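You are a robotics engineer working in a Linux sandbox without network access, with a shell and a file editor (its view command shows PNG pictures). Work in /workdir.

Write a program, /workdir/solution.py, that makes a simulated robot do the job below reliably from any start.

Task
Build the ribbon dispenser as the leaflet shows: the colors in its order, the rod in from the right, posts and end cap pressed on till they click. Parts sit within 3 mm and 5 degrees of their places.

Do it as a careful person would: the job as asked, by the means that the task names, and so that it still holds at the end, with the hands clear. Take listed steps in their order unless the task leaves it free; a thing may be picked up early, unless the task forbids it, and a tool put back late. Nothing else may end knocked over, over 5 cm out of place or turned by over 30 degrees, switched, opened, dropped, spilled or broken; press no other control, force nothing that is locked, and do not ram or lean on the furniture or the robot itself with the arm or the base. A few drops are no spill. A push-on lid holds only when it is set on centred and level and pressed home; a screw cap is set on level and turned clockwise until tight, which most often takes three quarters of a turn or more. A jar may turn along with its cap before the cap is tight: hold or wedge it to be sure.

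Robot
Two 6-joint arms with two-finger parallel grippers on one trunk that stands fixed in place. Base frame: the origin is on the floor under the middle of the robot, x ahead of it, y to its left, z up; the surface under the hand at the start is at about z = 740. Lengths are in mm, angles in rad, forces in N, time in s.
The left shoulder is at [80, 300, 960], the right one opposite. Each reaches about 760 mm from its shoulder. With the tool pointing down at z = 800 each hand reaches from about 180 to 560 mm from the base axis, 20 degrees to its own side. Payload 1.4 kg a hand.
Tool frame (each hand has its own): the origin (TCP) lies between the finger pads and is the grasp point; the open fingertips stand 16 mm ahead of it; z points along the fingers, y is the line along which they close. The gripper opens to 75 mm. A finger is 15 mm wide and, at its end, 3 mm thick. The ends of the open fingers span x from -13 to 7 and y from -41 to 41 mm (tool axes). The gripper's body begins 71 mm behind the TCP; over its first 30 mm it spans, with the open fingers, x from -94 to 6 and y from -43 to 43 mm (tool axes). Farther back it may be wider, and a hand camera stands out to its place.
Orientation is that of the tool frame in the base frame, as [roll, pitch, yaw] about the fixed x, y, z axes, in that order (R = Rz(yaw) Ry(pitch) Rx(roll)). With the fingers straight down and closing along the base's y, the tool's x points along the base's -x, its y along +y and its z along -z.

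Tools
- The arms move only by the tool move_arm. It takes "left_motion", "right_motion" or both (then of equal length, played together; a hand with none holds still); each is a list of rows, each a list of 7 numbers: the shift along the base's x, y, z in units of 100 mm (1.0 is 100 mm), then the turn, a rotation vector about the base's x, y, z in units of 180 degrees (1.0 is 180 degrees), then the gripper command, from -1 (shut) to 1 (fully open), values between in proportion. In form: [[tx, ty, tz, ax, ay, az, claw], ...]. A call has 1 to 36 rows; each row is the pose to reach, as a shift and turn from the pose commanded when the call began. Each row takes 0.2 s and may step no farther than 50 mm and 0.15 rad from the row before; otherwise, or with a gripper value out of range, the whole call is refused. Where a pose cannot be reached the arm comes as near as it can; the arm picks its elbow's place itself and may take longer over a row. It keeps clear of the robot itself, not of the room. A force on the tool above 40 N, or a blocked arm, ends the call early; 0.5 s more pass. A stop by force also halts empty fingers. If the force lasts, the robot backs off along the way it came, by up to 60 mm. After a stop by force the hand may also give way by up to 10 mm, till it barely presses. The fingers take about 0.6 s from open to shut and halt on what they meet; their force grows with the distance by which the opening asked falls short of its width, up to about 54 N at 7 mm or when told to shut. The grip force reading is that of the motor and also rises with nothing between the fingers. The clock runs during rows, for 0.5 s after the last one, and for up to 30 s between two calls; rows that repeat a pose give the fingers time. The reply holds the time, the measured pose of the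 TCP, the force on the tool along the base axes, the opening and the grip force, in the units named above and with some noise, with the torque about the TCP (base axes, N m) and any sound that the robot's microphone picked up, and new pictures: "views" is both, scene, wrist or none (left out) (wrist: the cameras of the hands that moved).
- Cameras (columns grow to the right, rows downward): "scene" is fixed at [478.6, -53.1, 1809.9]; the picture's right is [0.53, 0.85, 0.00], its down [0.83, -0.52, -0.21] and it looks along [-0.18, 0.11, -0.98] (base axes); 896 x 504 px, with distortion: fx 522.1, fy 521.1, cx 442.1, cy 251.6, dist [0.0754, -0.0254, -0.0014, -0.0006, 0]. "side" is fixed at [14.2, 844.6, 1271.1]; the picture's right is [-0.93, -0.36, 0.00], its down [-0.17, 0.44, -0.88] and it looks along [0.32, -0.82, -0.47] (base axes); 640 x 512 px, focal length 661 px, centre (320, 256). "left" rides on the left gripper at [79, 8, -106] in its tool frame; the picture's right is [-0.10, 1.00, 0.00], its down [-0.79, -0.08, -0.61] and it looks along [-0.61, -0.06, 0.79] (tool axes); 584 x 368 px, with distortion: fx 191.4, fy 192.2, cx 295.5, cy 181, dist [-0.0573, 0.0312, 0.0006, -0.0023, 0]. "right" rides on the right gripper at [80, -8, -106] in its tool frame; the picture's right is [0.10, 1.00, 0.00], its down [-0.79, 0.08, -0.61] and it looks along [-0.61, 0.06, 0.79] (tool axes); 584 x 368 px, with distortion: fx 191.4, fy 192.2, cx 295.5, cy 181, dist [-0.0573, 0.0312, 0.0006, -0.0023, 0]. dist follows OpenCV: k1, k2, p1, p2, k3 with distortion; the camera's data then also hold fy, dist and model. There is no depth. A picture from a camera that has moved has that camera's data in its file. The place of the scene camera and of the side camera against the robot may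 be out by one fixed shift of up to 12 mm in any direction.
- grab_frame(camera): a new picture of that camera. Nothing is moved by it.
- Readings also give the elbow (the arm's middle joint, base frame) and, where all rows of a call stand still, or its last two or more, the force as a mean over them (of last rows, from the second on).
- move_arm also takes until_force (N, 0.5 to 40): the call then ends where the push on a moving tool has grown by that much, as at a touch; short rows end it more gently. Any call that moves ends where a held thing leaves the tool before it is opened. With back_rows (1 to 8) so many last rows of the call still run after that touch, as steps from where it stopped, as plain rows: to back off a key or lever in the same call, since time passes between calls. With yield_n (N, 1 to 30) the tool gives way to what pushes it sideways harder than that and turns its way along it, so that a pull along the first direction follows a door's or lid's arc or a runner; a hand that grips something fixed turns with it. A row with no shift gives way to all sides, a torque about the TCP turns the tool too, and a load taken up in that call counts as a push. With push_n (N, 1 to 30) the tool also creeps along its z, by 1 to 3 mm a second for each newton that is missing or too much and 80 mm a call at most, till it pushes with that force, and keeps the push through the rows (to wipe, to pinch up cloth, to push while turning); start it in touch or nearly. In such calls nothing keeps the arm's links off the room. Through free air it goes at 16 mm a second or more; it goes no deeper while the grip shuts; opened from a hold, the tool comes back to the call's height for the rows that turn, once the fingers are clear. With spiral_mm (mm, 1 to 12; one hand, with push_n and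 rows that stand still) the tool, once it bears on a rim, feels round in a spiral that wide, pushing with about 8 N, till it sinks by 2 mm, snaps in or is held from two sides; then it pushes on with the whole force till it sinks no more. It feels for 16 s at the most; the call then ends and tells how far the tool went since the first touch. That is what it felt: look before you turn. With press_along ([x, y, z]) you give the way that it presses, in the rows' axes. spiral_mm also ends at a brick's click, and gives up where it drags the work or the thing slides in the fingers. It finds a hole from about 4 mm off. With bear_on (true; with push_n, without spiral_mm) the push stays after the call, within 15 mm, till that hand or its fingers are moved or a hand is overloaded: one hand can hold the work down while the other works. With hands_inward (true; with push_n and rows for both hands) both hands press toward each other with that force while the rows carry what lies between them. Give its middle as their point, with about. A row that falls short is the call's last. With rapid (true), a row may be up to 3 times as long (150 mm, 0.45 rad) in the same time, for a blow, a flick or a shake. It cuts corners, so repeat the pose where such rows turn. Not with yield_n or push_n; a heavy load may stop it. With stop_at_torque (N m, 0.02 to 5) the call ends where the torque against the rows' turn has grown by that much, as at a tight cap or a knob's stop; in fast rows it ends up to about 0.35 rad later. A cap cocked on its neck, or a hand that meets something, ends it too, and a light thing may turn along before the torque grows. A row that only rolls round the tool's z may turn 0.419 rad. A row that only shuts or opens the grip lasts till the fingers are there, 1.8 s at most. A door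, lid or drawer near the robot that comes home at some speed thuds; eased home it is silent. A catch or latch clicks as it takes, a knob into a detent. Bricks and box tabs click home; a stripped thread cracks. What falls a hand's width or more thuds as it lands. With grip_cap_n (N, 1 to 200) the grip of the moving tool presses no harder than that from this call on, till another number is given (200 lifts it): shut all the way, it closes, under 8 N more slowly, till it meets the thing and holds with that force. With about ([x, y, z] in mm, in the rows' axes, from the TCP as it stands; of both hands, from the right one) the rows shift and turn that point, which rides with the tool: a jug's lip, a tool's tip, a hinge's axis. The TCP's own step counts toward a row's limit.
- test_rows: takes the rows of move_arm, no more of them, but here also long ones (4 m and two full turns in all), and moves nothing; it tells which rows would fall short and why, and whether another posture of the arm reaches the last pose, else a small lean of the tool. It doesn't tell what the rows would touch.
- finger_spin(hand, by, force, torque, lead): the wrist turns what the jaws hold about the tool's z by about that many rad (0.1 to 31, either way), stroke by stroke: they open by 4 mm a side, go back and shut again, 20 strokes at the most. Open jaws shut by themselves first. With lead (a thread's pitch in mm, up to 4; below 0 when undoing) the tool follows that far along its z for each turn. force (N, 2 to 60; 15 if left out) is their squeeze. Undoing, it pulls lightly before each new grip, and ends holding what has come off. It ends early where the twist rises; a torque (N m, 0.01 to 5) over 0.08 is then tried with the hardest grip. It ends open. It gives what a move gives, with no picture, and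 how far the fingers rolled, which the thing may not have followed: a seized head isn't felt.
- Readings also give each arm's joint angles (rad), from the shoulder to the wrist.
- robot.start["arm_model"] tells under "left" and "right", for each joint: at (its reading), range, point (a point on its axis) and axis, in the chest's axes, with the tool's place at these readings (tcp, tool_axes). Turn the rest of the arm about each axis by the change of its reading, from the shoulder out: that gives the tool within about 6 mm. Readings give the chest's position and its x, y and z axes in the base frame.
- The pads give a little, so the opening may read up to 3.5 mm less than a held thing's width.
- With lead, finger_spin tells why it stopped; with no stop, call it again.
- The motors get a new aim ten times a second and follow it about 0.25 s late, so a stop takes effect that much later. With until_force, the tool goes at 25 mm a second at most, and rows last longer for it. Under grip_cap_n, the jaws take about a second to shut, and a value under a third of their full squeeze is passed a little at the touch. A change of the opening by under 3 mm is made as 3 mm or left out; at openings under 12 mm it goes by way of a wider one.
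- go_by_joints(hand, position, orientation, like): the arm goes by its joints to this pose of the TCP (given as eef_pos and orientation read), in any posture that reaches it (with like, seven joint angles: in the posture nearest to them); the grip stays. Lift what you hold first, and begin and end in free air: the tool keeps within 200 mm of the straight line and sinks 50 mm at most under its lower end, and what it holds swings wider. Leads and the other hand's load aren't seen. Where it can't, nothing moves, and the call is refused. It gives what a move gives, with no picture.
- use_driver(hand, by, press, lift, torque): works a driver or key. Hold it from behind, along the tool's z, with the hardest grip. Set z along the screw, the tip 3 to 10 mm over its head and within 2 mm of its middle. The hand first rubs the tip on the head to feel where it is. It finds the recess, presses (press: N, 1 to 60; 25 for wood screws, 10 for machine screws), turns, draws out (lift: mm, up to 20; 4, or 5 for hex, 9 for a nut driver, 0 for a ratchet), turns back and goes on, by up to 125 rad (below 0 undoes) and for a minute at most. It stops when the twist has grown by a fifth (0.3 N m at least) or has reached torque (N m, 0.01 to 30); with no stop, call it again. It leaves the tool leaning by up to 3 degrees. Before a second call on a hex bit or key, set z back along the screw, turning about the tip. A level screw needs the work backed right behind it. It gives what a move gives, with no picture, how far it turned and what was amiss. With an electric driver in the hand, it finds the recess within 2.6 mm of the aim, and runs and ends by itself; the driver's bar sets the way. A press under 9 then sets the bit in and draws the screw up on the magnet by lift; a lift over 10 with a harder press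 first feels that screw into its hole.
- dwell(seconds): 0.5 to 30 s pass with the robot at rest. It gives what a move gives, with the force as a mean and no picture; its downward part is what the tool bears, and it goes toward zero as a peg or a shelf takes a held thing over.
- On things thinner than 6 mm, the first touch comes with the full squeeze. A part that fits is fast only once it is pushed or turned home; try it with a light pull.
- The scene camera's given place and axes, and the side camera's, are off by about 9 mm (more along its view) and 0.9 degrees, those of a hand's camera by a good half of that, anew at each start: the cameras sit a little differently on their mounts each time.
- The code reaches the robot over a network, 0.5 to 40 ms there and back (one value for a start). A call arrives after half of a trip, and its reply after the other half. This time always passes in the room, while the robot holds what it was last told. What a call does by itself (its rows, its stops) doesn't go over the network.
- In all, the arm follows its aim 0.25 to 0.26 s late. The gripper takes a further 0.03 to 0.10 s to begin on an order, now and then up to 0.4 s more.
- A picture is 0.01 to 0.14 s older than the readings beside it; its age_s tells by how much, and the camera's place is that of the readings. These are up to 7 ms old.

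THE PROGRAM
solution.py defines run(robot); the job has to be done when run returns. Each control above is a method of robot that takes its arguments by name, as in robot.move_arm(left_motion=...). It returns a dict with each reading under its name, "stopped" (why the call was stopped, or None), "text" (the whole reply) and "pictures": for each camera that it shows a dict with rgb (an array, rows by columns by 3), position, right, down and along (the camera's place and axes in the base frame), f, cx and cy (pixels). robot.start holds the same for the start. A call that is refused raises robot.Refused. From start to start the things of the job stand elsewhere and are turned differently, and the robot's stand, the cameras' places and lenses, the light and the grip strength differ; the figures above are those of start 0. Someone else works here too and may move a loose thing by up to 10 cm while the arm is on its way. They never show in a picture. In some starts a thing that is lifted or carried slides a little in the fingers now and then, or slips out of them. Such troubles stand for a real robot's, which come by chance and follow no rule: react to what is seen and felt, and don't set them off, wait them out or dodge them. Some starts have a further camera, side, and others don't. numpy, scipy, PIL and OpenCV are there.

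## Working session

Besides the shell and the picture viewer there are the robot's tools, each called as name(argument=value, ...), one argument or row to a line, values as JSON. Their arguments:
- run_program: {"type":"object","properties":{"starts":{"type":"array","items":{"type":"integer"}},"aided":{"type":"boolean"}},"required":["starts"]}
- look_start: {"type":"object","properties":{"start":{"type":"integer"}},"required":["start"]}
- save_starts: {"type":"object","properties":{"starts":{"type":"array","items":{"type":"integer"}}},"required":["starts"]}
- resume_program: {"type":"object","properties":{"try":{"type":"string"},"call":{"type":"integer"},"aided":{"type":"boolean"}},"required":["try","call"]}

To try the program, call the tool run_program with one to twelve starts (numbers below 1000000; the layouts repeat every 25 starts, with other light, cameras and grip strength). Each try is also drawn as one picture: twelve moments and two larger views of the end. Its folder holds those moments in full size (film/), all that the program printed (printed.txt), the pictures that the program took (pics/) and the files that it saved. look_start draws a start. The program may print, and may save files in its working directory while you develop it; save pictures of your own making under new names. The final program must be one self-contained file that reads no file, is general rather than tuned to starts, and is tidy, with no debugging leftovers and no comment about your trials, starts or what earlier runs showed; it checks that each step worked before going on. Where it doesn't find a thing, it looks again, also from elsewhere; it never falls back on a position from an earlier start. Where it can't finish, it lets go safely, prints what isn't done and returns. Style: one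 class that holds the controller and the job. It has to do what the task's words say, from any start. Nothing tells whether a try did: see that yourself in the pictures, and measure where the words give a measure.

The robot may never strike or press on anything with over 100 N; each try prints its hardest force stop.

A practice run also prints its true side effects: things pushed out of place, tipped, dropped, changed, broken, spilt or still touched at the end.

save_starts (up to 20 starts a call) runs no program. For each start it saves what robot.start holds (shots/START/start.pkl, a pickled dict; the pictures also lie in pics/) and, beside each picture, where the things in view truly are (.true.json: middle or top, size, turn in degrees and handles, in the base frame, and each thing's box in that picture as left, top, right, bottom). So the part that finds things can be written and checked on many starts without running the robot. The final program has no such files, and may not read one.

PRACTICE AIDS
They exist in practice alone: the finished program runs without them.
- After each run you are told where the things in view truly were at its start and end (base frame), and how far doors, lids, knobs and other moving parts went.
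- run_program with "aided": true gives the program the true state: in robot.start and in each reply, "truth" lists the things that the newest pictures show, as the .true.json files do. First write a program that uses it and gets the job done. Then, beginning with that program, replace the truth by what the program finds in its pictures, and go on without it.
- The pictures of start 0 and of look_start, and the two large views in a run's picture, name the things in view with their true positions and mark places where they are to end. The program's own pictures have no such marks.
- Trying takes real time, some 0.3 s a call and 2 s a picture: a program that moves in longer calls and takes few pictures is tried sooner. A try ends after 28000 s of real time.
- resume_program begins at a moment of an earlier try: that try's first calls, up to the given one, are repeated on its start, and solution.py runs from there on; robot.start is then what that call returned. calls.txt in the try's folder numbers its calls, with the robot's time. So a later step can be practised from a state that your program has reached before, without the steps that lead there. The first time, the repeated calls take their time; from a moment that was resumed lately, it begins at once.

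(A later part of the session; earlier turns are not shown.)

```bash
cd /workdir && sed -n 1,480p src/e_control.py
```

```text
# ---------------------------------------------------------------- the controller and the job

class Halt(Exception):
    """Something did not go as planned."""


class Builder:
    """Moves the arms, keeps track of the parts and builds the dispenser."""

    # By how many mm the fingers open wider than a part to take it from the other hand, to pick it up and to let it go.
    PASS_SPARE, PICK_SPARE, FREE_SPARE = 22, 16, 9
    # The share of the bar's edges that may fail to show against the base.
    WOOD_ON_WOOD = 0.14

    def __init__(self, robot):
        self.robot, self.belief, self.random = robot, Belief(), np.random.default_rng(0)
        self.left, self.right = self.arms = Arm("left", 1), Arm("right", -1)
        for arm in self.arms:
            self.belief.add(arm, arm.spread)
        self.hands = [body for arm in self.arms for body in [arm] + arm.fingers]
        self.read(robot.start)
        self.cameras = {name: Body(name) for name in ("scene", "side") if name in robot.start["pictures"]}
        for name, camera in self.cameras.items():
            self.belief.put(camera, Picture(robot.start["pictures"][name]).pose)
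            self.belief.loosen(camera, sigma((9, 9, 13), 0.7))
        for arm in self.arms:
            mount = inv(chain(arm.side, arm.q)[0]) @ Picture(robot.start["pictures"][arm.name]).pose
            self.belief.put(arm.camera, arm.pose @ mount, arm)
            self.belief.forget(arm)
        self.trunk, self.leaflet = Body("trunk", trunk_shape()), Body("leaflet", leaflet_shape())
        self.leaflet.lost, self.order, self.edge, self.wall = True, None, None, -540.0
        self.base = base()
        self.spool_board, self.rod_board = Part("spool board", spool_board_shape()), Part("rod board", rod_board_shape())
        self.dividers, self.spools = [divider() for _ in RACK_X], {colour: spool(colour) for colour in RIBBONS}
        self.rod, self.cap, self.bar, self.posts = rod(), cap(), bar(), [post(), post()]
        self.parts = [self.base, self.spool_board, self.rod_board, self.bar, self.rod, *self.dividers, *self.spools.values(),
                      self.cap, *self.posts]
        for part in self.parts:
            self.belief.put(part, flat((400, 0, TABLE), 0))
        self.seats, self.shunned, self.credible, self.confused = [], [], 65.0, False

    # ------------------------------------------------------------ moving

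    def other(self, arm):
        return self.left if arm is self.right else self.right

    def call(self, control, **arguments):
        try:
            self.read(getattr(self.robot, control)(**arguments))
        except self.robot.Refused as refusal:
            self.reply = self.reply | {"stopped": f"{control} was refused: {refusal}"}

    def read(self, reply):
        """Take in a reply: the arms' readings, and the click of a part that is being put into its seat."""
        self.reply = reply
        click = any(line.startswith("heard") and ("snap" in line or "click" in line) for line in reply.get("text", "").splitlines())
        for arm in self.arms:
            turn = Rotation.from_euler("xyz", reply[arm.name + "_orientation"]).as_matrix()
            self.belief.moved(arm, joints(arm.side, frame(reply[arm.name + "_eef_pos"], turn)))
            arm.set_width(reply[arm.name + "_grip_width"])
            if click and arm.seat and arm.seat.clicks:
                arm.seat.part = arm.held

    def play(self, aims):
        """Command lists of joint angles, one list for each moving arm. A stop changes the commands of both arms: they are `astray`."""
        paths = {arm: [arm.command] + list(path) for arm, path in aims.items()}
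        rows = {arm: [] for arm in aims}
        for k in range(len(next(iter(aims.values())))):
            moves = [gap(chain(arm.side, path[k])[0], chain(arm.side, path[k + 1])[0]) for arm, path in paths.items()]
            cuts = int(max(1, *(np.ceil(max(np.linalg.norm(d[:3]) / 42, np.linalg.norm(d[3:]) / 0.13)) for d in moves)))
            for arm, path in paths.items():
                rows[arm] += list(np.linspace(path[k], path[k + 1], cuts + 1)[1:])
        for first in range(0, len(rows[arm]), 36):
            motions = {}
            for arm in aims:
                begin, motion = chain(arm.side, arm.command)[0], []
                for arm.command in rows[arm][first:first + 36]:
                    M = chain(arm.side, arm.command)[0]
                    turn = rotvec(M[:3, :3] @ begin[:3, :3].T)
                    motion.append(np.r_[(M - begin)[:3, 3] / 100, turn / np.pi, arm.opening / 37.5 - 1].tolist())
                motions[arm.name + "_motion"] = motion
            self.call("move_arm", views="none", **motions)
            if self.reply["stopped"] or "out of reach" in self.reply["text"]:
                for arm in self.arms:
                    arm.command, arm.astray = arm.q, True
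                self.shunned += [arm.pose for arm in aims]
                raise Halt(self.reply["stopped"] or "a pose was out of reach")
            if any(map(self.emptied, self.arms)):
                raise Halt("a part has slipped out of the fingers")

    def emptied(self, arm):
        return arm.held and arm.width < 0.6 * arm.grasp

    def lead(self, arm, path):
        """Commands that take the readings along a path of joint angles, against the joints' friction and the arm's load."""
        last, aims = arm.q, []
        for arm.aim in path:
            arm.heading = np.clip(arm.heading + (arm.aim - last) / 0.002, -1, 1)
            aims.append(arm.aim + arm.droop + arm.friction * arm.heading + arm.yielding(arm.aim, arm.load))
            last = arm.aim
        return aims

    def follow(self, arm, path, free=True):
        """Go along a path of joint angles. In free air, learn from how far each joint rests behind its aim."""
        self.play({arm: self.lead(arm, path + path[-1:])})
        if free:
            behind = np.clip(path[-1] - arm.q, -0.015, 0.015)
            arm.droop += 0.25 * behind
            arm.friction = np.clip(arm.friction + 0.1 * behind * arm.heading, 0.001, 0.02)

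    def line(self, arm, M, pace, begin=None):
        """The joint angles along the tool's straight way to frame M, `pace` mm apart."""
        begin = arm.pose if begin is None else begin
        shift, turn = M[:3, 3] - begin[:3, 3], rotvec(M[:3, :3] @ begin[:3, :3].T)
        count = int(max(1, np.ceil(np.linalg.norm(shift) / pace), np.ceil(np.linalg.norm(turn) / 0.1)))
        return [arm.readings_for(frame(begin[:3, 3] + t * shift, rot(t * turn) @ begin[:3, :3])) for t in np.arange(1, count + 1) / count]

    def glide(self, arm, M, pace=12.0, free=True):
        self.follow(arm, self.line(arm, M, pace), free)

    def home_in(self, arm, M, within, lowest=-np.inf):
        """Correct a small miss of frame M until it is `within` bounds along the room's axes, and not lower than `lowest`."""
        for tries in range(4):
            miss = arm.place - M[:3, 3]
            if np.all(np.abs(miss) < within) and miss[2] > lowest:
                return True
            if tries == 3 or np.linalg.norm(miss) > 5:
                return False
            self.glide(arm, shifted(M, -0.3 * tries * miss), 4, False)

    def relax(self, *arms):
        """Stop pressing on whatever the hands touch."""
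        for arm in arms:
            arm.aim, arm.heading, arm.load = arm.q, np.zeros(6), np.zeros(6)
        self.play({arm: np.linspace(arm.command, arm.q + arm.droop, 4)[1:] for arm in arms})

    def push(self, forces):
        """Let hands, each where it was last sent, push with the given forces."""
        aims = {}
        for arm, force in forces.items():
            change = arm.yielding(arm.aim, np.r_[force, 0, 0, 0] - arm.load)
            arm.load, aims[arm] = np.r_[force, 0, 0, 0], [arm.command + t * change for t in (0.25, 0.5, 0.75, 1, 1)]
        self.play(aims)

    def jump(self, arm, q):
        """Go to joint angles by the robot's own way, after which the command is known exactly."""
        M = chain(arm.side, q)[0]
        turn = Rotation.from_matrix(M[:3, :3]).as_euler("xyz")
        self.call("go_by_joints", hand=arm.name, position=M[:3, 3].tolist(), orientation=turn.tolist())
        if self.reply["stopped"]:
            arm.command, arm.astray = arm.q, True
            raise Halt(self.reply["stopped"])
        arm.command, arm.astray = q, False

    def grip(self, arm, opening):
        arm.opening = float(np.clip(opening, 0, 75))
        self.play({arm: [arm.command] * 2})

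    def ground(self, *without):
        """The ground that the hands keep clear of; a fallen part that is not yet located may be anywhere near its last place."""
        doubts = [Body("doubt", [box((-110, 110), (-110, 110), (0, 75), "unknown")], flat((*part.place[:2], TABLE), 0))
                  for part in self.parts if part.stray and not part.sure and part not in without]
        return Ground([body for body in self.things() if body not in without and body.parent not in self.arms] + doubts, self.wall, self.shunned)

    def headroom(self, arm, frames, ground):
        """How far the hand and what it holds are above a safe height, at each of some tool frames."""
        points = hand_points(round(min(arm.width, arm.opening)), round(max(arm.width, arm.opening)))[0]
        if arm.held:
            points = np.r_[points, apply(arm.held.local, arm.held.points)]
        return ground.clearance(np.array(frames), points, np.zeros(len(points), bool), WIDE)

    def above(self, arm, M, ground):
        return shifted(M, EZ * max(0, -self.headroom(arm, [M], ground)[0]))

    def distance(self, arm, path, others=None):
        """The least distance between an arm along a path and the other arm, as it stands or along `others`."""
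        other = self.other(arm)
        own = np.concatenate([arm.balls(q) for q in path])
        rest = np.concatenate([other.balls(q) for q in others or [other.q]])
        return np.min(np.linalg.norm(own[:, None, :3] - rest[:, :3], axis=2) - own[:, 3:] - rest[:, 3])

    def route(self, arm, M, ground):
        """The joint angles on the way up, across and down to a safe height over frame M."""
        hover = self.above(arm, M, ground)
        ends = [self.above(arm, arm.pose, ground), hover]
        for _ in range(12):
            a, b = (arm.readings_for(end) for end in ends)
            lack = -self.headroom(arm, [arm.tool(q) for q in np.linspace(a, b, 2 + int(np.abs(b - a).max() / 0.06))], ground).min()
            if lack < 3:
                break
            level = min(end[2, 3] for end in ends) + lack
            ends = [shifted(end, EZ * max(0, level - end[2, 3])) for end in ends]
        steps = int(np.ceil(max(np.abs(b - a).max() / 0.12, np.abs(b - a)[:3].max() / 0.075)))
        return self.line(arm, ends[0], 25) + list(np.linspace(a, b, steps + 1)[1:]) + self.line(arm, hover, 20, ends[1])

    def travel(self, arm, M, opening=None):
        """Go to a safe height over frame M. The other arm makes way if it has to."""
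        if opening is not None:
            self.rise(arm)
            arm.opening = float(min(opening, 75))
        path = self.route(arm, M, self.ground())
        if self.distance(arm, path + [arm.readings_for(M)]) < 30 and not self.other(arm).held:
            self.park(self.other(arm))
        self.follow(arm, path)

    def rise(self, arm):
        M = self.above(arm, arm.pose, self.ground())
        if M[2, 3] > arm.place[2] + 5:
            self.glide(arm, M, 9, False)

    def parking(self, arm):
        swing, radius = (55 * DEG, 250) if arm is self.left else (-30 * DEG, 205)
        return frame(arm.shoulder[:3, 3] + rot(EZ * swing) @ (radius, 0, 10), hand_axes(swing))

    def park(self, *arms):
        for arm in arms:
            M = self.parking(arm)
            if np.linalg.norm(arm.place - M[:3, 3]) > 30:
                high = self.above(arm, arm.pose, self.ground())
                path = self.line(arm, high, 25) + [arm.readings_for(shifted(high, (0, 30 * arm.side, 40)))]
                self.follow(arm, path + list(np.linspace(path[-1], arm.readings_for(M), 8)[1:]))

    # ------------------------------------------------------------ looking

    def things(self):
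        return [body for body in [self.trunk, self.leaflet] + self.parts if not any(link.lost for link in body.line())]

    def on_bench(self, points, margin=0):
        """Which points are over the bench, with a margin to the boards' near corner."""
        return (points[..., 0] > self.edge + margin) & (np.abs(points[..., 1] - self.wall - BENCH_HALF) < BENCH_HALF - 100 - margin)

    def scene(self, picture, *also):
        """All that is known to be in the room of a picture; `also` counts as known, with what rides on it."""
        things = self.things()
        things += [part for part in self.parts if part not in things and (part in also or part.parent in also and not part.lost)]
        return things + picture.hands

    def shoot(self, camera):
        picture = Picture(self.robot.grab_frame(camera=camera.name)["pictures"][camera.name], camera, self.hands)
        arm = camera.parent
        if arm and arm.views < 6 and not arm.held:
            arm.views += 1
            self.belief.see(picture, arm.fingers, self.scene(picture))
        return picture

    def merit(self, picture, part, share, count):
        """How much of a picture speaks for a part where it is believed to be, given the share of its edges that was found."""
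        return count * (2 * share - 1) + colour_gain(picture, part, [body for body in self.scene(picture) if body is not part])

    def suppose(self, pictures, part, M, ground):
        """Try a guess at a part's frame against some pictures, and give its merit. With only one, the part has to lie on the ground."""
        group = [part] + [body for body in self.parts if body.parent is part and not body.lost]

        def fit(M, shift, turn, pictures, limit):
            self.belief.put(part, M)
            self.belief.loosen(part, part.play(shift, turn))
            return [self.belief.see(picture, group, self.scene(picture, part), limit=limit if picture is pictures[0] else 5 * limit)
                    for picture in pictures]

        spread = ((6, 6, 0.1), (0.03, 0.03, 4)) if part.level else ((4, 4, 2), 10 if part.stray else (3, 3, 12))
        if fit(M, *spread, pictures[:1], 8.0 if part.level else 4.5)[0][0] < 0.5:
            return 0.0
        if part.level:
            fits = fit(flat((*part.place[:2], TABLE), yaw_of(part.pose)), (40, 40, 0.1), (0.03, 0.03, 5), pictures, 4.5)
        elif len(pictures) == 1:
            fits = fit(ground.landing(part, unit(part.place - pictures[0].camera.place)), (15, 15, 0.5), (1.5, 1.5, 8), pictures, 4.5)
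        else:
            fit(part.pose, 12, 12, pictures, 6.0)
            fits = fit(part.pose, 2, 3, pictures, 4.5)
        perched = part.lost and not part.stray and apply(part.pose, part.points)[:, 2].min() > TABLE + 2 * BOARD_TOP
        afloat = part.stray and not (self.on_bench(part.place, -60) and ground.bears(part))
        buried = part.stray and any(body.contains(part.place) for body in self.things() if body is not part and self.rod not in (body, part))
        if perched or afloat or buried or max(share for share, _ in fits) < 0.55:
            return 0.0
        return sum(self.merit(picture, part, *found) for picture, found in zip(pictures, fits))

    def find(self, pictures, part, beat=4.0, within=np.inf):
        """Search pictures for a part, `within` so many mm of where it was, with more than a given merit. Gives whether it was found."""
        taken = part.refuted + [body.place for body in self.things() if body.name == part.name and body is not part]
        was, ground, before, best, pose = part.pose, self.ground(part, self.leaflet), self.belief.copy(), None, None

        def trials():
            for k, picture in enumerate(pictures):
                frames = guesses(picture, part, [body for body in self.scene(picture) if part not in body.line()])
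                frames = [M for M in frames if np.linalg.norm((M - was)[:2, 3]) < within][:80 if part.stray else 40]
                yield from ((k, M) for M in [was][:len(pictures) - 1] + frames)
            if best and part.stray:
                yield from itertools.product(range(len(pictures)), [pose @ turn for turn in part.mimics])

        for k, M in trials():
            merit = self.suppose(pictures[k:] + pictures[:k], part, M, ground)
            if merit > beat and all(np.linalg.norm(part.place - place) > 12 for place in taken):
                beat, best, pose, camera = merit, self.belief.copy(), part.pose, pictures[k].camera
                seen = inv(camera.pose) @ pose
            self.belief.restore(before)
        if best:
            if not part.level or part.lost or not self.belief.fuse(part, camera, seen):
                self.confused |= part.sure and part in (self.spool_board, self.rod_board)
                self.belief.restore(best)
            part.lost, part.sure = False, len(pictures) > 1 or not part.stray and np.linalg.norm(part.place - camera.place) < 370
        return best is not None

    def check(self, picture, part):
        """Whether a picture bears out where a part is. One that fails is unsure, and lost if it fails again.

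        Gloss can hide edges from one side, so a part is trusted once it was borne out from elsewhere, or found to sit in its seat.
        Where little of the base shows, what is built on it speaks for it.
        """
        scene = self.scene(picture)
        if part.parent in self.arms:
            if part is not self.rod or picture.camera.parent is not part.parent:
                for size in (1, 3):
                    slack = part.play((4, 0.3 / size, 4), (0.5 / size, 8, 0.5 / size), part.parent.pose) * size
                    if self.belief.confirm(picture, part, scene, slack, 0.7)[0] >= 0.5:
                        break
            return True
        share, count = self.belief.confirm(picture, part, scene, self.slack(part))
        if part is self.bar and part.parent is self.base:
            share += self.WOOD_ON_WOOD
        if part is self.base and share < 0.5:
            built = [part] + list(filter(self.seated, self.parts))
            share = max(share, self.belief.see(picture, built, scene, np.inf, 4.5)[0] - 0.15)
        if part.sure and (share >= 0.42 or count < 3 * FEW_EDGES) or self.seated(part):
            return True
        if part.sure and not part.level:
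            part.sure, part.doubted = np.linalg.norm(part.place - part.doubted) < 3, part.place
            return part.sure
        merit = self.merit(picture, part, share, count)
        fits = share >= 0.5 and (merit > 0 or part.parent is self.base)
        part.stray |= not fits and not part.level
        if self.find([picture], part, (1.12 if part.level else 1.3) * max(merit, 0) + 4, 30 if fits and not part.level else np.inf):
            return part.sure
        part.lost = not fits and count > 3 * FEW_EDGES and not part.sure
        part.sure = fits or part.sure and share >= 0.25
        return part.sure

    def seated(self, part):
        return any(part is seat.part for seat in self.seats)

    def study(self, picture, focus=()):
        """Fit everything to a picture, what shows largest first, and check the parts in `focus`. Gives those of them that fail."""
        missed = []
        for part in sorted(self.parts, key=lambda part: (not part.level, not part.sure, -picture.extent(part))):
            known = part in self.things() and all(link.sure for link in part.line() if link in self.parts)
            if part in focus and not part.lost:
                missed += [] if self.check(picture, part) else [part]
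            elif known and not (part is self.rod and part.parent in self.arms):
                scene = self.scene(picture)
                share, count = self.belief.see(picture, [part], scene, 0.65)
                if part.level and share < 0.3 and count > 60 and self.belief.confirm(picture, part, scene, self.slack(part))[0] < 0.5:
                    self.find([picture], part, 20)
        self.confused |= any(arm.oddness() > self.credible for arm in self.arms)
        return missed

    def slack(self, part):
        """By how much a part may have shifted unseen. Once the rod is in its holes, it can only slide."""
        if part is self.rod and self.seated(part):
            return part.play((5, 0.3, 0.3), 0.1, self.base.pose)
        return part.play((7, 7, 0.05), (0.01, 0.01, 3)) if part.level else part.play((5, 5, 2), (4, 4, 8))

    def look(self, arm, *focus):
        """Study a new picture of a hand's camera; the parts in `focus` have to be where they are believed to be."""
        for part in self.study(self.shoot(arm.camera), focus):
            raise Halt(f"the {part.name} is not where it was")

    def vantage(self, arm, points, far, subject=None, shun=(), partner=None):
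        """The cost and the frame of the best place from which a hand's camera sees some points on a subject, so `far` away.

        It would rather not look along the directions in `shun`, and keeps clear of the other arm on its path `partner`.
        """
        target, other, ground = np.mean(points, 0), self.other(arm), self.ground()
        *turns, slant, aside = self.random.uniform((-180, -50, -20, 8, -35), (180, 0, 20, 36, 35), (4000, 5)).T * DEG
        distance, frames = self.random.uniform(*far, len(slant)), np.tile(np.eye(4), (len(slant), 1, 1))
        frames[:, :3, :3] = Rotation.from_euler("ZYX", np.transpose(turns)).as_matrix() @ TOOL_DOWN
        sight = (frames[:, :3, :3] @ unit(np.c_[-np.tan(slant), np.tan(aside), np.ones_like(slant)])[..., None])[..., 0]
        frames[:, :3, 3] = target - frames[:, :3, :3] @ arm.camera.local[:3, 3] - distance[:, None] * sight
        cost = ground.costs(arm, frames, 75, 75, steep=0.2) + np.abs(joints(arm.side, frames) - arm.q).max(1) / 2
        cost += distance / 120 + 2 * aside ** 2 + 4 * (slant - 0.4) ** 2 + sum(3 * (sight @ way) ** 2 for way in shun)
        good = np.flatnonzero(np.isfinite(cost))
        good = good[ground.clearance(frames[good], *hand_points(75, 75), WIDE) > 0]
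        scene = [body for body in self.things() + self.hands if subject not in body.line()]
        best, here, looks, apart = (np.inf, None), (arm.local, arm.width), 0, min(30, self.distance(arm, [arm.q]) - 5)
        for k in good[np.argsort(cost[good])][:400]:
            if cost[k] >= best[0] or looks > 60:
                break
            if partner and self.distance(arm, [arm.readings_for(frames[k])], partner) < 30:
                continue
            if other.held and self.distance(arm, self.route(arm, frames[k], ground)) < apart:
                continue
            arm.local, looks = frames[k], looks + 1
            arm.set_width(75)
            sights, seen = points - arm.camera.place, apply(inv(arm.camera.pose), points)
            outside = np.any(np.abs(seen[:, :2]) > seen[:, 2:] * HAND_FIELD, 1)
            hidden = np.mean(outside | (cast(scene, arm.camera.place, unit(sights))[0] < np.linalg.norm(sights, axis=1) - 8))
            best = min(best, (cost[k] + 5 * hidden, frames[k]), key=lambda option: option[0])
            arm.local = here[0]
            arm.set_width(here[1])
        return best

    def view(self, point, arms=None, far=(170, 260), subject=None, shun=(EX / 2, EY / 2), size=12):
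        """Take the camera of a free hand to where it sees all within `size` of a point well. Gives a picture from there, or None."""
        points = point + grid((-size, 0, size), (-size, 0, size), [6])
        options = [(*self.vantage(arm, points, far, subject, shun), arm) for arm in arms or self.arms if not arm.held]
        _, M, arm = min(options, key=lambda option: option[0], default=(0, None, None))
        if M is not None:
            self.travel(arm, M, 75)
            return self.shoot(arm.camera)

    def pictures(self, near=None):
        """Pictures from one place after another, for as long as something is being searched."""
        spots = [None] + [np.array([x, y, TABLE]) for x in (400, 580) for y in (0, 300, -250)] + [None]
        for spot in spots if near is None else [near] + spots:
            if spot is None:
                self.park(*self.arms)
                for camera in self.cameras.values():
                    picture = self.shoot(camera)
                    self.study(picture)
                    yield picture
            elif picture := self.view(spot, far=(280, 350), shun=(EX, EY), size=120):
                self.study(picture)
                yield picture

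    def pinpoint(self, part):
        """Look at a part that may lie anyhow from three sides, and fit it to all of the pictures."""
        pictures, sights = [], []
        for _ in range(3):
            if picture := self.view(part.place, subject=part, shun=sights):
                self.study(picture)
                pictures.append(picture.freeze())
                sights.append(unit(part.place - picture.camera.place))
        part.lost = not self.find(pictures, part, 12 if part in self.dividers else 40, 90)
        part.refuted += [part.place] * part.lost
        self.belief.loosen(part, part.play(1, 0.5))

    def locate(self, part):
        """Make sure of where a part is, searching for it if it is lost."""
        search, part.refuted = self.pictures(np.r_[part.place[:2], TABLE + 10]), []
        for _ in range(10):
            if part.lost and not any(self.find([picture], part) for picture in search):
                break
            if part.stray and not part.sure:
                self.pinpoint(part)
            elif not part.sure and (picture := self.view(part.place, subject=part)):
                self.study(picture, [part])
            elif not part.sure:
                self.park(*self.arms)
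            if part.sure or self.seated(part):
                return
        raise Halt(f"the {part.name} is nowhere to be seen")

    def stock(self, board, parts, places):
        """Expect parts at their places on a board."""
        for part, place in zip(parts, places):
            self.belief.put(part, board.pose @ frame(place), board)
            self.belief.loosen(part, part.play(0.5, 0.4))
            part.lost, part.sure = False, True

    def survey(self):
        """Find the boards, the base and the leaflet, and read the colours."""
        self.stock(self.spool_board, self.dividers, [(x, RACK_Y, BOARD_TOP + DIVIDER_HALF[2]) for x in RACK_X])
        self.stock(self.rod_board, (self.rod, self.bar, self.cap), (ROD_REST, BAR_REST, CAP_REST))
        drawn = np.array([[on_sheet(u + du, v + dv) for u, v in bay for du, dv in grid((-3, 0, 3), (-5, 0, 5))] for bay in SHEET_SPOOLS])
        nested = np.array([grid((x - 6, x, x + 6), (NEST_Y - 8, NEST_Y, NEST_Y + 8), [NEST_Z + 20]) for x in NEST_X])
        nests = None
        for picture in self.pictures():
            if not self.order:
                M, match = find_leaflet(picture)
                if match > 0.55:
                    self.belief.put(self.leaflet, M, None if picture.camera.parent else picture.camera)
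                    self.leaflet.lost = False
                    self.order = ribbon_order(picture, self.scene(picture), apply(M, drawn))
            for part in self.parts[2::-1]:
                if part.lost:
                    self.find([picture], part)
            if not self.spool_board.lost and not nests:
                nests = ribbon_order(picture, self.scene(picture), apply(self.spool_board.pose, nested))
                self.stock(self.spool_board, [self.spools[colour] for colour in nests or ()], [(x, NEST_Y, NEST_Z) for x in NEST_X])
            if self.order and not any(part.lost for part in self.parts[:3]):
```

```bash
cd /workdir && sed -n 480,960p src/e_control.py
```

```text
            if self.order and not any(part.lost for part in self.parts[:3]):
                break
        else:
            raise Halt("the leaflet, the base and the two boards were not all found")
        for part in self.parts:
            if part.lost:
                self.find([picture], part)
        self.calibrate()

    def calibrate(self):
        """Let each hand's camera see a board and the base. Where the cameras have come to disagree, what they told is forgotten first."""
        if self.confused:
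            self.credible, self.confused = 1.3 * self.credible, False
            for arm in self.arms:
                self.belief.forget(arm)
            for part in self.parts:
                if part.parent is None:
                    self.belief.loosen(part, 1.5 * self.slack(part))
                    part.sure = False
        for arm, part in ((self.right, self.rod_board), (self.right, self.base), (self.left, self.spool_board), (self.left, self.base)):
            if picture := self.view(part.place + 20 * EZ, [arm], (260, 325), part, (1.5 * EX, 1.5 * EY), 100):
                self.study(picture, [part])
        self.edge = min(apply(board.pose, board.points)[:, 0].min() for board in self.parts[1:3])
        self.wall = (self.spool_board.place + self.rod_board.place)[1] / 2 - BENCH_HALF

    # ------------------------------------------------------------ handling

    def reach(self, arm, part, hold, width, spare):
        """Bring the open fingers round a part; `hold` is the tool's frame in the part's. Gives the frame aimed at."""
        planned, ground = part.pose, self.ground(part)
        while spare > self.FREE_SPARE and ground.clearance((planned @ hold)[None], *hand_points(width, min(width + spare, 75)), TIGHT)[0] <= 0:
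            spare -= 1
        self.shunned.append(planned @ hold)
        self.travel(arm, planned @ hold, width + spare)
        for _ in range(3):
            expected = inv(arm.pose) @ part.pose
            self.look(arm, part)
            moved = gap(planned, part.nearest(part.pose, planned))
            if np.linalg.norm(moved[:3]) > 15 or np.linalg.norm(moved[3:]) > 0.2:
                raise Halt(f"the {part.name} lies otherwise than was thought")
            M = part.nearest(part.pose, planned) @ hold
            hover = shifted(M, EZ * (arm.place[2] - M[2, 3]))
            if np.linalg.norm(gap(expected, inv(arm.pose) @ part.pose)[:3]) < 5:
                break
            self.glide(arm, hover)
        lowest = min(self.ground(part).clearance(M[None], *hand_points(width, min(width + spare, 75)), TIGHT)[0] + 0.3, 2)
        for _ in range(3):
            near = shifted(M, 8 * EZ)
            self.follow(arm, self.line(arm, hover, 12) + self.line(arm, near, 12, hover) + self.line(arm, M, 4, near), False)
            if self.home_in(arm, M, (2.5, 2.5, 1.6), -max(lowest, 0.3)):
                return M
            hover = shifted(M, 14 * EZ)
        self.rise(arm)
        part.sure, arm.astray = self.seated(part), True
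        raise Halt(f"the hand does not get to the {part.name}")

    def clasp(self, arm, part, M, hold, width):
        """Close a hand that was sent to frame M on a part. Gives whether the fingers have the part's width between them."""
        self.grip(arm, 0)
        if held := width - 4.5 < arm.width < width + 2.5:
            off = gap(arm.pose, M) * (1, 0, 1, 0, 1, 0)
            self.belief.put(part, arm.pose @ nudge(off) @ inv(hold), arm)
            self.belief.loosen(part, part.play((1, 0.3, 1), (0.5, 1.5, 0.5), arm.pose))
            arm.held, arm.grasp, arm.mishaps = part, arm.width, 0
            self.shunned.pop()
        return held

    def take(self, arm, part, hold, width, spare=PICK_SPARE):
        """Take a part from where it rests."""
        M, opening = self.reach(arm, part, hold, width, spare), arm.opening
        if not self.clasp(arm, part, M, hold, width):
            self.let_go(arm, opening - arm.width)
            part.sure, part.stray = False, not part.level and part.parent is not self.base
            raise Halt(f"the fingers did not close on the {part.name}")

    def meeting(self, giver, part, hold, width, seat):
        """Where a hand that has a part in the grip `hold` can pass it to the other hand, in a grip that suits its seat.

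        Gives the cost, the part's frame there, the other hand's frame in the part's, and the width that it holds.
        The seat trades places with the free one of its kind that is nearest to that hand.
        """
        taker, ground, best = self.other(giver), self.ground(part), (np.inf, None, None, None)
        twin = min((twin for twin in self.seats if twin.parts is seat.parts and not twin.part), key=lambda twin: taker.side * twin.local[0, 3])
        seat.local, twin.local = twin.local, seat.local
        fit = ground.holds(taker, part, self.course(seat), self.FREE_SPARE, self.thrust(seat))[0] + part.demerits
        fingers, options = hand_points(width, min(width + self.PICK_SPARE, 75)), []
        taken = cKDTree(apply(hold, fingers[0]))
        for j in np.flatnonzero(np.isfinite(fit) & (taker.name in seat.arms)):
            points = hand_points(part.widths[j], min(part.widths[j] + self.PASS_SPARE, 75))[0]
            for grip in part.turns[::1 if part.axis is None else 3] @ part.grips[j]:
                if (apart := taken.query(apply(grip, points), distance_upper_bound=20)[0].min()) > 9:
                    options.append((fit[j] + max(20 - apart, 0) / 5, grip, part.widths[j]))
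        for first, grip, grasp in sorted(options, key=lambda option: option[0])[:16]:
            near = np.tile(np.eye(4), (600, 1, 1))
            near[:, :3, :3] = Rotation.from_euler("ZYX", self.random.normal((0, 0, 0), (75, 25, 18), (600, 3)) * DEG).as_matrix() @ TOOL_DOWN
            near[:, :3, 3] = self.random.uniform((250, -130, 860), (450, 130, 980), (600, 3))
            given = near @ inv(grip) @ hold
            room, wrist = np.minimum(giver.room(given), giver.room(given @ STAND_OFF)), (given @ STAND_OFF @ frame(-TOOL_FROM_WRIST))[:, :3, 3]
            free = (room > 0.1) & (wrist[:, 0] > 240) & (ground.clearance(given, *fingers, WIDE) > 10)
            cost = first + sum(ground.costs(taker, frames, 75, 75, steep=0.5) for frames in (near, near @ STAND_OFF)) / 2
            cost += np.where(free, 0.2 / room + given[:, 2, 2] + 1, np.inf)
            for k in np.argsort(cost)[:6]:
                if cost[k] < best[0]:
                    q, way_in = giver.readings_for(given[k]), self.route(taker, near[k] @ STAND_OFF, ground)
                    if self.distance(taker, way_in, [q]) > 12:
                        best = (cost[k], near[k] @ inv(grip), grip, grasp)
        return best

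    def hand_over(self, giver, seat):
        """Pass the held part to the other hand, in a grip that suits its seat. Gives whether there was a way to."""
        part, taker = giver.held, self.other(giver)
        self.park(taker)
        self.look(giver, part)
        _, M, hold, width = self.meeting(giver, part, inv(part.local), round(giver.width), seat)
        if M is None:
            return False
        self.shunned.append(M @ hold)
        self.travel(giver, M @ inv(part.local))
        self.belief.loosen(giver, sigma(2, 1))
        self.look(giver, part)
        self.travel(taker, part.pose @ hold @ STAND_OFF, width + self.PASS_SPARE)
        for back in (25, 0):
            picture = self.shoot(taker.camera)
            self.belief.see(picture, giver.fingers, self.scene(picture))
            self.study(picture, [part])
            M = part.pose @ hold
            self.glide(taker, M @ frame((0, 0, -back)), 6, back > 0)
        opening = taker.opening
        if self.home_in(taker, M, 2.5) and self.clasp(taker, part, M, hold, width):
            giver.held, part.stray, opening = None, True, giver.width + self.PICK_SPARE
        empty = taker if giver.held else giver
        self.grip(empty, opening)
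        self.glide(empty, empty.pose @ STAND_OFF, 5, False)
        self.look(empty, part)
        self.park(empty)
        self.confused = False
        if giver.held:
            raise Halt(f"the other hand did not get hold of the {part.name}")
        return True

    def settle(self, part, seat):
        """Expect a part in its seat."""
        self.belief.put(part, part.nearest(self.base.pose @ seat.local, part.pose), self.base)
        self.belief.loosen(part, part.play(*seat.rattle, self.base.pose @ seat.local))

    def let_go(self, arm, spare, pose=None, seat=None):
        """Open the fingers by `spare` and rise from the part, which is left at about `pose`, or in a seat."""
        part, opening, arm.held, arm.seat = arm.held, arm.width + spare, None, None
        if part:
            part.stray = False
        if seat and seat.drop:
            self.grip(arm, arm.width + 3.5)
        if seat:
            self.settle(part, seat)
        elif part:
            self.belief.put(part, part.pose if pose is None else pose)
            self.belief.loosen(part, part.play((3, 3, 0.05), (0.01, 0.01, 2)) if part is self.base else part.play((3, 3, 0.3), (1, 1, 5)))
        self.grip(arm, opening)
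        if arm.load.any():
            self.relax(arm)
        self.rise(arm)

    def carry(self, arm, planned, goal):
        """The tool's frame that puts the held part at `goal`, as near to the frame `planned` as the part's symmetry allows."""
        part = arm.held
        return part.nearest(goal, planned @ part.local) @ inv(part.local)

    def set_down(self, arm, M, rest, topples=False):
        """Leave the held part in the frame `rest`, with the tool at about M. There it stays, unless it `topples`."""
        part = arm.held
        self.travel(arm, M)
        self.look(arm, part)
        floor = apply(rest, part.points)[:, 2].min()
        M = shifted(M, EZ * (floor - apply(M @ part.local, part.points)[:, 2].min()))
        near = shifted(M, 4 * EZ)
        self.follow(arm, self.line(arm, near, 10) + self.line(arm, shifted(M, -1.5 * EZ), 2, near), False)
        lying = part.nearest(rest, part.pose)
        self.let_go(arm, self.PICK_SPARE, frame(np.r_[part.place[:2], lying[2, 3]], lying[:3, :3]))
        part.sure, part.stray = False, topples
        if not topples:
            self.look(arm, part)

    def put_aside(self, arm):
        """Leave the held part in an open place: in one of its stances or, if need be, at a slant from which it topples into one."""
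        part = arm.held
        self.rise(arm)
        slants = [frame(R=TOOL_DOWN) @ turned(EX, side) @ turned(EY, lean) @ part.local for side in (-25, 25) for lean in (-30, 0, 30)]
        slants = [part.grounded(frame(R=M[:3, :3])) for M in slants]
        for stances, room, reach in ((part.steady, 0, 520), (slants, 60, 490), (slants, 40, 520), (slants, 0, 560)):
            rests = self.rests(part, stances, room, reach)
            cost, k, M = self.delivery(arm, shifted(rests, 3 * EZ)[:, None], self.PICK_SPARE)
            if np.isfinite(cost):
                return self.set_down(arm, M, rests[k], stances is slants)
        raise Halt(f"there is no room to put the {part.name} down")

    def delivery(self, arm, courses, spare, push=None):
        """Of some courses of frames for the held part, the one that the hand follows best: its cost, its number and the tool's last frame."""
        if not len(courses):
            return np.inf, None, None
        part, ground, width = arm.held, self.ground(), round(arm.width)
        tools = np.array(courses)[:, :, None] @ part.turns @ inv(part.local)
        cost = ground.costs(arm, tools.reshape(-1, 4, 4), width, min(width + spare, 75), push).reshape(tools.shape[:3]).mean(1)
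        k, turn = np.unravel_index(cost.argmin(), cost.shape)
        return cost.min(), k, tools[k, -1, turn]

    def rests(self, part, stances, room=0, reach=np.inf):
        """Some frames in which a part can be left, with `room` and in `reach` of a shoulder, clear of the base and the rod's way in."""
        ground = self.ground(part)
        spots = np.c_[self.random.triangular(0, 80, 360, 900) + self.edge, self.random.normal((part.place + self.base.place)[1] / 2, 180, 900)]
        spots = spots[(np.abs(spots[:, 1]) < 600) & (np.hypot(spots[:, 0] - 60, np.abs(spots[:, 1]) - 300) < reach)]
        frames = np.array([flat((*spot, 0), self.random.uniform(0, 2 * np.pi)) @ stance for spot in spots for stance in stances])
        points = apply_all(frames, part.points)
        x, y = np.abs(apply(inv(self.base.pose), points)[..., :2] - (0, SLOT_Y)).transpose(2, 0, 1)
        free = self.on_bench(points) & ((y > 45) | self.seated(self.cap)) & ((x > BASE_HALF[0] + 25) | (y > BASE_HALF[1] + SLOT_Y + 20))
        return ground.rests(part, frames[free.all(1) & (ground.space(frames[:, :2, 3]) >= room) & (frames[:, 0, 3] >= self.edge + room)])[:160]

    def course(self, seat):
        """The frames that a part passes with the hand on it, from before its first gate to where it is let go."""
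        return [self.base.pose @ seat.before(left) for left in ([seat.drop] if seat.way[2] else np.linspace(seat.gates[0] + 25, 0, 3))]

    def thrust(self, seat):
        """The direction in which a part is pressed into its seat, if it is."""
        return self.base.pose[:3, :3] @ seat.way if seat.clicks else None

    def plan(self, part, seat):
        """The next move that brings a part to its seat, by as few and as easy regrips as can be.

        Gives the hand, its frame in the part's, the width held, the tool's frame at the end, and where the part rests then, if it does.
        The tool's frame is None if the part is to be passed to the other hand. Gives None if no hand can take the part.
        """
        ground, course = self.ground(part), self.course(seat)

        def table(poses, spare, push=None):
            return (np.array(column) for column in zip(*(ground.holds(arm, part, poses, spare, push) for arm in self.arms)))

        engaged = self.engaged(part, seat)
        take, take_turn = map(np.array, zip(*(table([shifted(part.pose, lift * EZ)], spare) for lift, spare in (
            (0, self.PICK_SPARE), (0, self.FREE_SPARE), (2 * part.stray, self.FREE_SPARE)))))
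        take += np.array([0, 2, 5])[:, None, None]
        take, take_turn = take.min(0) + part.demerits + self.random.uniform(0, 0.1, take.shape[1:]), take.argmin(0).choose(take_turn)
        fit, fit_turn = table(course[-1:] if engaged else course, self.FREE_SPARE, self.thrust(seat))
        fit[[arm.name not in seat.arms for arm in self.arms]] = np.inf
        a, j = np.unravel_index(np.argmin(take + fit), take.shape)
        best, end, rest = (take + fit)[a, j], course[-1] @ part.turns[fit_turn[a, j]] @ part.grips[j], None
        rests = self.rests(part, part.steady) if best > 6.5 and not engaged else ()
        if len(rests):
            cost, turn = (np.array(column) for column in zip(*(table([pose], self.PICK_SPARE) for pose in rests)))
            askew = cost[:, :, None] + part.askew
            detour = sum(np.linalg.norm(rests[:, :3, 3] - end[:3, 3], axis=1) for end in (part.pose, course[-1])) / 400
            leave = askew.min(3) + (np.where(np.abs(rests[:, 2, 2]) > 0.9, 2.3, 3.8) + detour)[:, None, None]
            again = cost + part.demerits
            onward = (again + fit).min((1, 2))
            hops = np.array([(row + leave).min((1, 2)) for row in again])
            for _ in range(2):
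                onward = np.minimum(onward, (hops + onward).min(1))
            total = take + leave + onward[:, None, None]
            if total.min() < best:
                k, a, j = np.unravel_index(total.argmin(), total.shape)
                i = askew[k, a, j].argmin()
                best, end, rest = total.min(), rests[k] @ part.turns[turn[k, a, i]] @ part.grips[i], rests[k]
        if np.isinf(best):
            (a, j), end = np.unravel_index(take.argmin(), take.shape), None
        if np.isinf(best) or part.stray and rest is not None:
            for b, i in zip(*np.unravel_index(np.argsort(take, None)[:12], take.shape)):
                if take[b, i] + 5 < best:
                    hold = part.turns[take_turn[b, i]] @ part.grips[i]
                    if (cost := take[b, i] + self.meeting(self.arms[b], part, hold, part.widths[i], seat)[0]) < best:
                        a, j, best, end, rest = b, i, cost, None, None
        if np.isfinite(take[a, j]):
            return self.arms[a], part.turns[take_turn[a, j]] @ part.grips[j], part.widths[j], end, rest

    def sweep(self, part, length=50):
        """Push a part toward a more open place with the shut fingertips."""
        ground, whole, hand, options = self.ground(part), self.ground(), hand_points(0, 0), []
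        points = apply(part.pose, part.points) - part.place
        axes = np.array([frame(R=hand_axes(*angles)) @ frame((0, 0, -15)) for angles in grid(range(0, 360, 30), (0, 25, 45)) * DEG])
        for way in (rot(EZ * bearing * DEG) @ EX for bearing in range(0, 360, 15)):
            track = points[np.abs(points @ np.cross(EZ, way)) < 8]
            rim = track[track @ way < np.min(track @ way) + 8]
            tools = np.array([shifted(axes, part.place + (np.min(rim @ way) + t) * way) for t in spaced(-12, length, 8)])
            tools = shifted(tools, (0.3 - np.min([ground.clearance(frames, *hand, TIGHT) for frames in tools], 0))[:, None] * EZ)
            tips = apply_all(tools[0], hand[0])[..., 2].min(1) - part.place[2]
            fit = (tips < rim[:, 2].max() - 2) & (whole.clearance(tools[0], *hand, TIGHT) > -1)
            poses = np.array([shifted(part.pose, t * way) for t in spaced(10, length, 10)])
            own, below = ground.under(poses, part.points, -1)
            ease = min(ground.holds(arm, part, poses[-1:], self.PICK_SPARE)[0].min() for arm in self.arms)
            first = np.clip(below - own, 0, 12).max(1).mean() + min(ease, 8) + np.linalg.norm(poses[-1, :3, 3] - self.base.place) / 30
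            for arm in self.arms if self.on_bench(poses[-1, :3, 3]) and fit.any() else ():
                cost = first + sum(ground.costs(arm, tools[k, fit], 0, 0, steep=0.5) for k in (0, -1)) / 2
                options.append((cost.min() + self.random.uniform(), arm, *tools[:, fit][[0, -1], cost.argmin()], poses[-1]))
        cost, arm, begin, end, pose = min(options, key=lambda option: option[0], default=[np.inf] * 5)
        if np.isinf(cost):
            raise Halt(f"no hand can get at the {part.name}")
        self.shunned.append(begin)
        self.park(self.other(arm))
        self.travel(arm, begin, 0)
        planned = part.place
        self.look(arm, part)
        begin, end = (shifted(M, part.place - planned) for M in (begin, end))
        self.glide(arm, begin, 5, False)
        self.home_in(arm, begin, (4, 4, 1.2))
        self.belief.put(part, pose)
        part.sure = False
        self.glide(arm, end, 4, False)
        self.glide(arm, shifted(end, 0.1 * (begin - end)[:3, 3]), 4, False)

    def prepare(self, part, seat):
        """Put a part where a hand can take it in a grip that suits its seat. Gives the plan for that last move."""
        for _ in range(6):
            self.locate(part)
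            if move := self.plan(part, seat):
                arm, hold, width, end, rest = move
                if rest is None:
                    return arm, hold, width, end
                self.take(arm, part, hold, width)
                self.rise(arm)
                self.set_down(arm, end, rest)
            elif part.stray:
                self.sweep(part)
            else:
                part.sure, part.stray = False, True
        raise Halt(f"the {part.name} could not be laid ready")

    def watch(self, arm, seat, path):
        """Post the other hand where its camera sees the held part from the side, at the mouth of a seat, while `arm` goes along a path.

        Gives that hand, or None.
        """
        other, part = self.other(arm), arm.held
        if other.held:
            return None
        ahead = (part.points @ part.pose[:3, :3].T) @ self.base.pose[:3, :3] @ seat.way
        points = apply(part.pose, part.points[ahead > max(ahead.max() - 60, 0.3 * ahead.max())])
        M = self.vantage(other, points, (140, 330), part, arm.pose[:3, ::2].T, path)[1]
        if M is not None:
            self.travel(other, M, 75)
            return other

    def offset(self, part, seat):
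        """How far a part's leading end is from home along the seat's way, and how far off that line (base axes)."""
        home = self.base.pose @ seat.before(0)
        tip = seat.way * np.max(part.points @ seat.way)
        off = apply(inv(home), apply(part.pose @ inv(part.nearest(home, part.pose)) @ home, tip)) - tip
        return -off @ seat.way, off - seat.way * (off @ seat.way)

    def engaged(self, part, seat):
        """Whether a part is on its way into a seat, past the first gate."""
        left, aside = self.offset(part, seat)
        return -5 < left < seat.gates[0] - 3 and np.linalg.norm(aside) < 6 and self.misfit(part, seat)[1] < 12

    def misfit(self, part, seat):
        """How far a part is from a seat, in mm and degrees."""
        off = gap(part.nearest(self.base.pose @ seat.local, part.pose), part.pose)
        return np.linalg.norm(off[:3]), np.linalg.norm(off[3:]) / DEG

    def insert(self, arm, seat, planned):
        """Lead the held part through the gates of its seat, trying again a little shifted and turned wherever it bears on a rim.

        If there is a doubt about how it is held, the other hand's camera watches it at the first gate.
        """
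        part, arm.seat, eyes = arm.held, seat, [arm]
        doubtful, watched, hold = part is self.rod or part.stray, False, part.local

        def aim(*where):
            return self.carry(arm, planned, self.base.pose @ seat.before(*where))

        def look():
            self.belief.loosen(self.base, self.base.play((0.5, 0.5, 0), (0, 0, 0.2)))
            self.belief.loosen(part, part.play((1, 0.1, 1), (0.3, 1, 0.3), arm.pose))
            for eye in eyes:
                self.look(eye, self.base, part)
            slid = gap(hold, part.nearest(part.local, hold))
            if np.linalg.norm(slid[:3]) > 15 or np.linalg.norm(slid[3:]) > 8 * DEG:
                part.stray = True
                raise Halt(f"the {part.name} has slid in the fingers")

        for gate in [gate for gate in seat.gates if gate < self.offset(part, seat)[0] + 3]:
            first, drift, halt = gate == seat.gates[0], np.zeros(3), gate + seat.halt
            for attempt in range(12):
                aside = rot(seat.way * attempt * 2.4) @ np.roll(seat.way, 1) * seat.search * np.sqrt(max(attempt - 2, 0))
                twist = 0.6 * (-1) ** attempt * np.sqrt(attempt) / np.abs(part.points).max()
                if first and doubtful and not watched:
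                    self.glide(arm, aim(halt + 12), 8, False)
                    watcher = self.watch(arm, seat, [arm.readings_for(aim(left)) for left in (halt + 15, gate - 10)])
                    eyes, watched = [arm] + [watcher] * bool(watcher), True
                    look()
                    halt = gate + seat.halt
                if attempt or first:
                    self.glide(arm, aim(halt, aside), 5, not attempt and not watched)
                    if first and attempt in (0, 1, 2, 4, 8):
                        look()
                    for _ in range(2):
                        if np.linalg.norm(self.offset(part, seat)[1] - aside) > 1.2:
                            self.glide(arm, aim(halt - 1, aside), 4, False)
                before, past = aim(halt - 2, aside - drift), aim(max(gate - seat.probe - attempt / 2, seat.drop), aside - drift, twist)
                self.follow(arm, self.line(arm, before, 8) + self.line(arm, past, 2.5, before), False)
                left, off = self.offset(part, seat)
                bearing = -self.base.pose[:3, :3] @ seat.way @ self.reply[arm.name + "_contact_force"]
                if seat.clicked or left < gate - seat.probe + (2.5 if bearing > 1.5 else 4.5):
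                    break
                if left > gate + 10 and (watched or not first):
                    raise Halt(f"the {part.name} is caught on its way in")
                drift, halt = np.clip(drift + 0.5 * (off - aside), -3, 3), max(gate, left) + seat.halt
                doubtful |= attempt > 0 or left > gate + 3
            else:
                raise Halt(f"the {part.name} does not find its way in")
            if len(eyes) > 1:
                self.park(eyes.pop())
        self.glide(arm, aim(seat.drop or -1.5), 5, False)
        if seat.drop:
            self.home_in(arm, aim(seat.drop), (1.5, 0.8, 3))
        elif not seat.clicks and self.offset(part, seat)[0] > (2 + 0.025 * np.abs(part.points).max() if seat.way[2] else 7):
            part.stray = True
            raise Halt(f"the {part.name} jams short of its seat")
```

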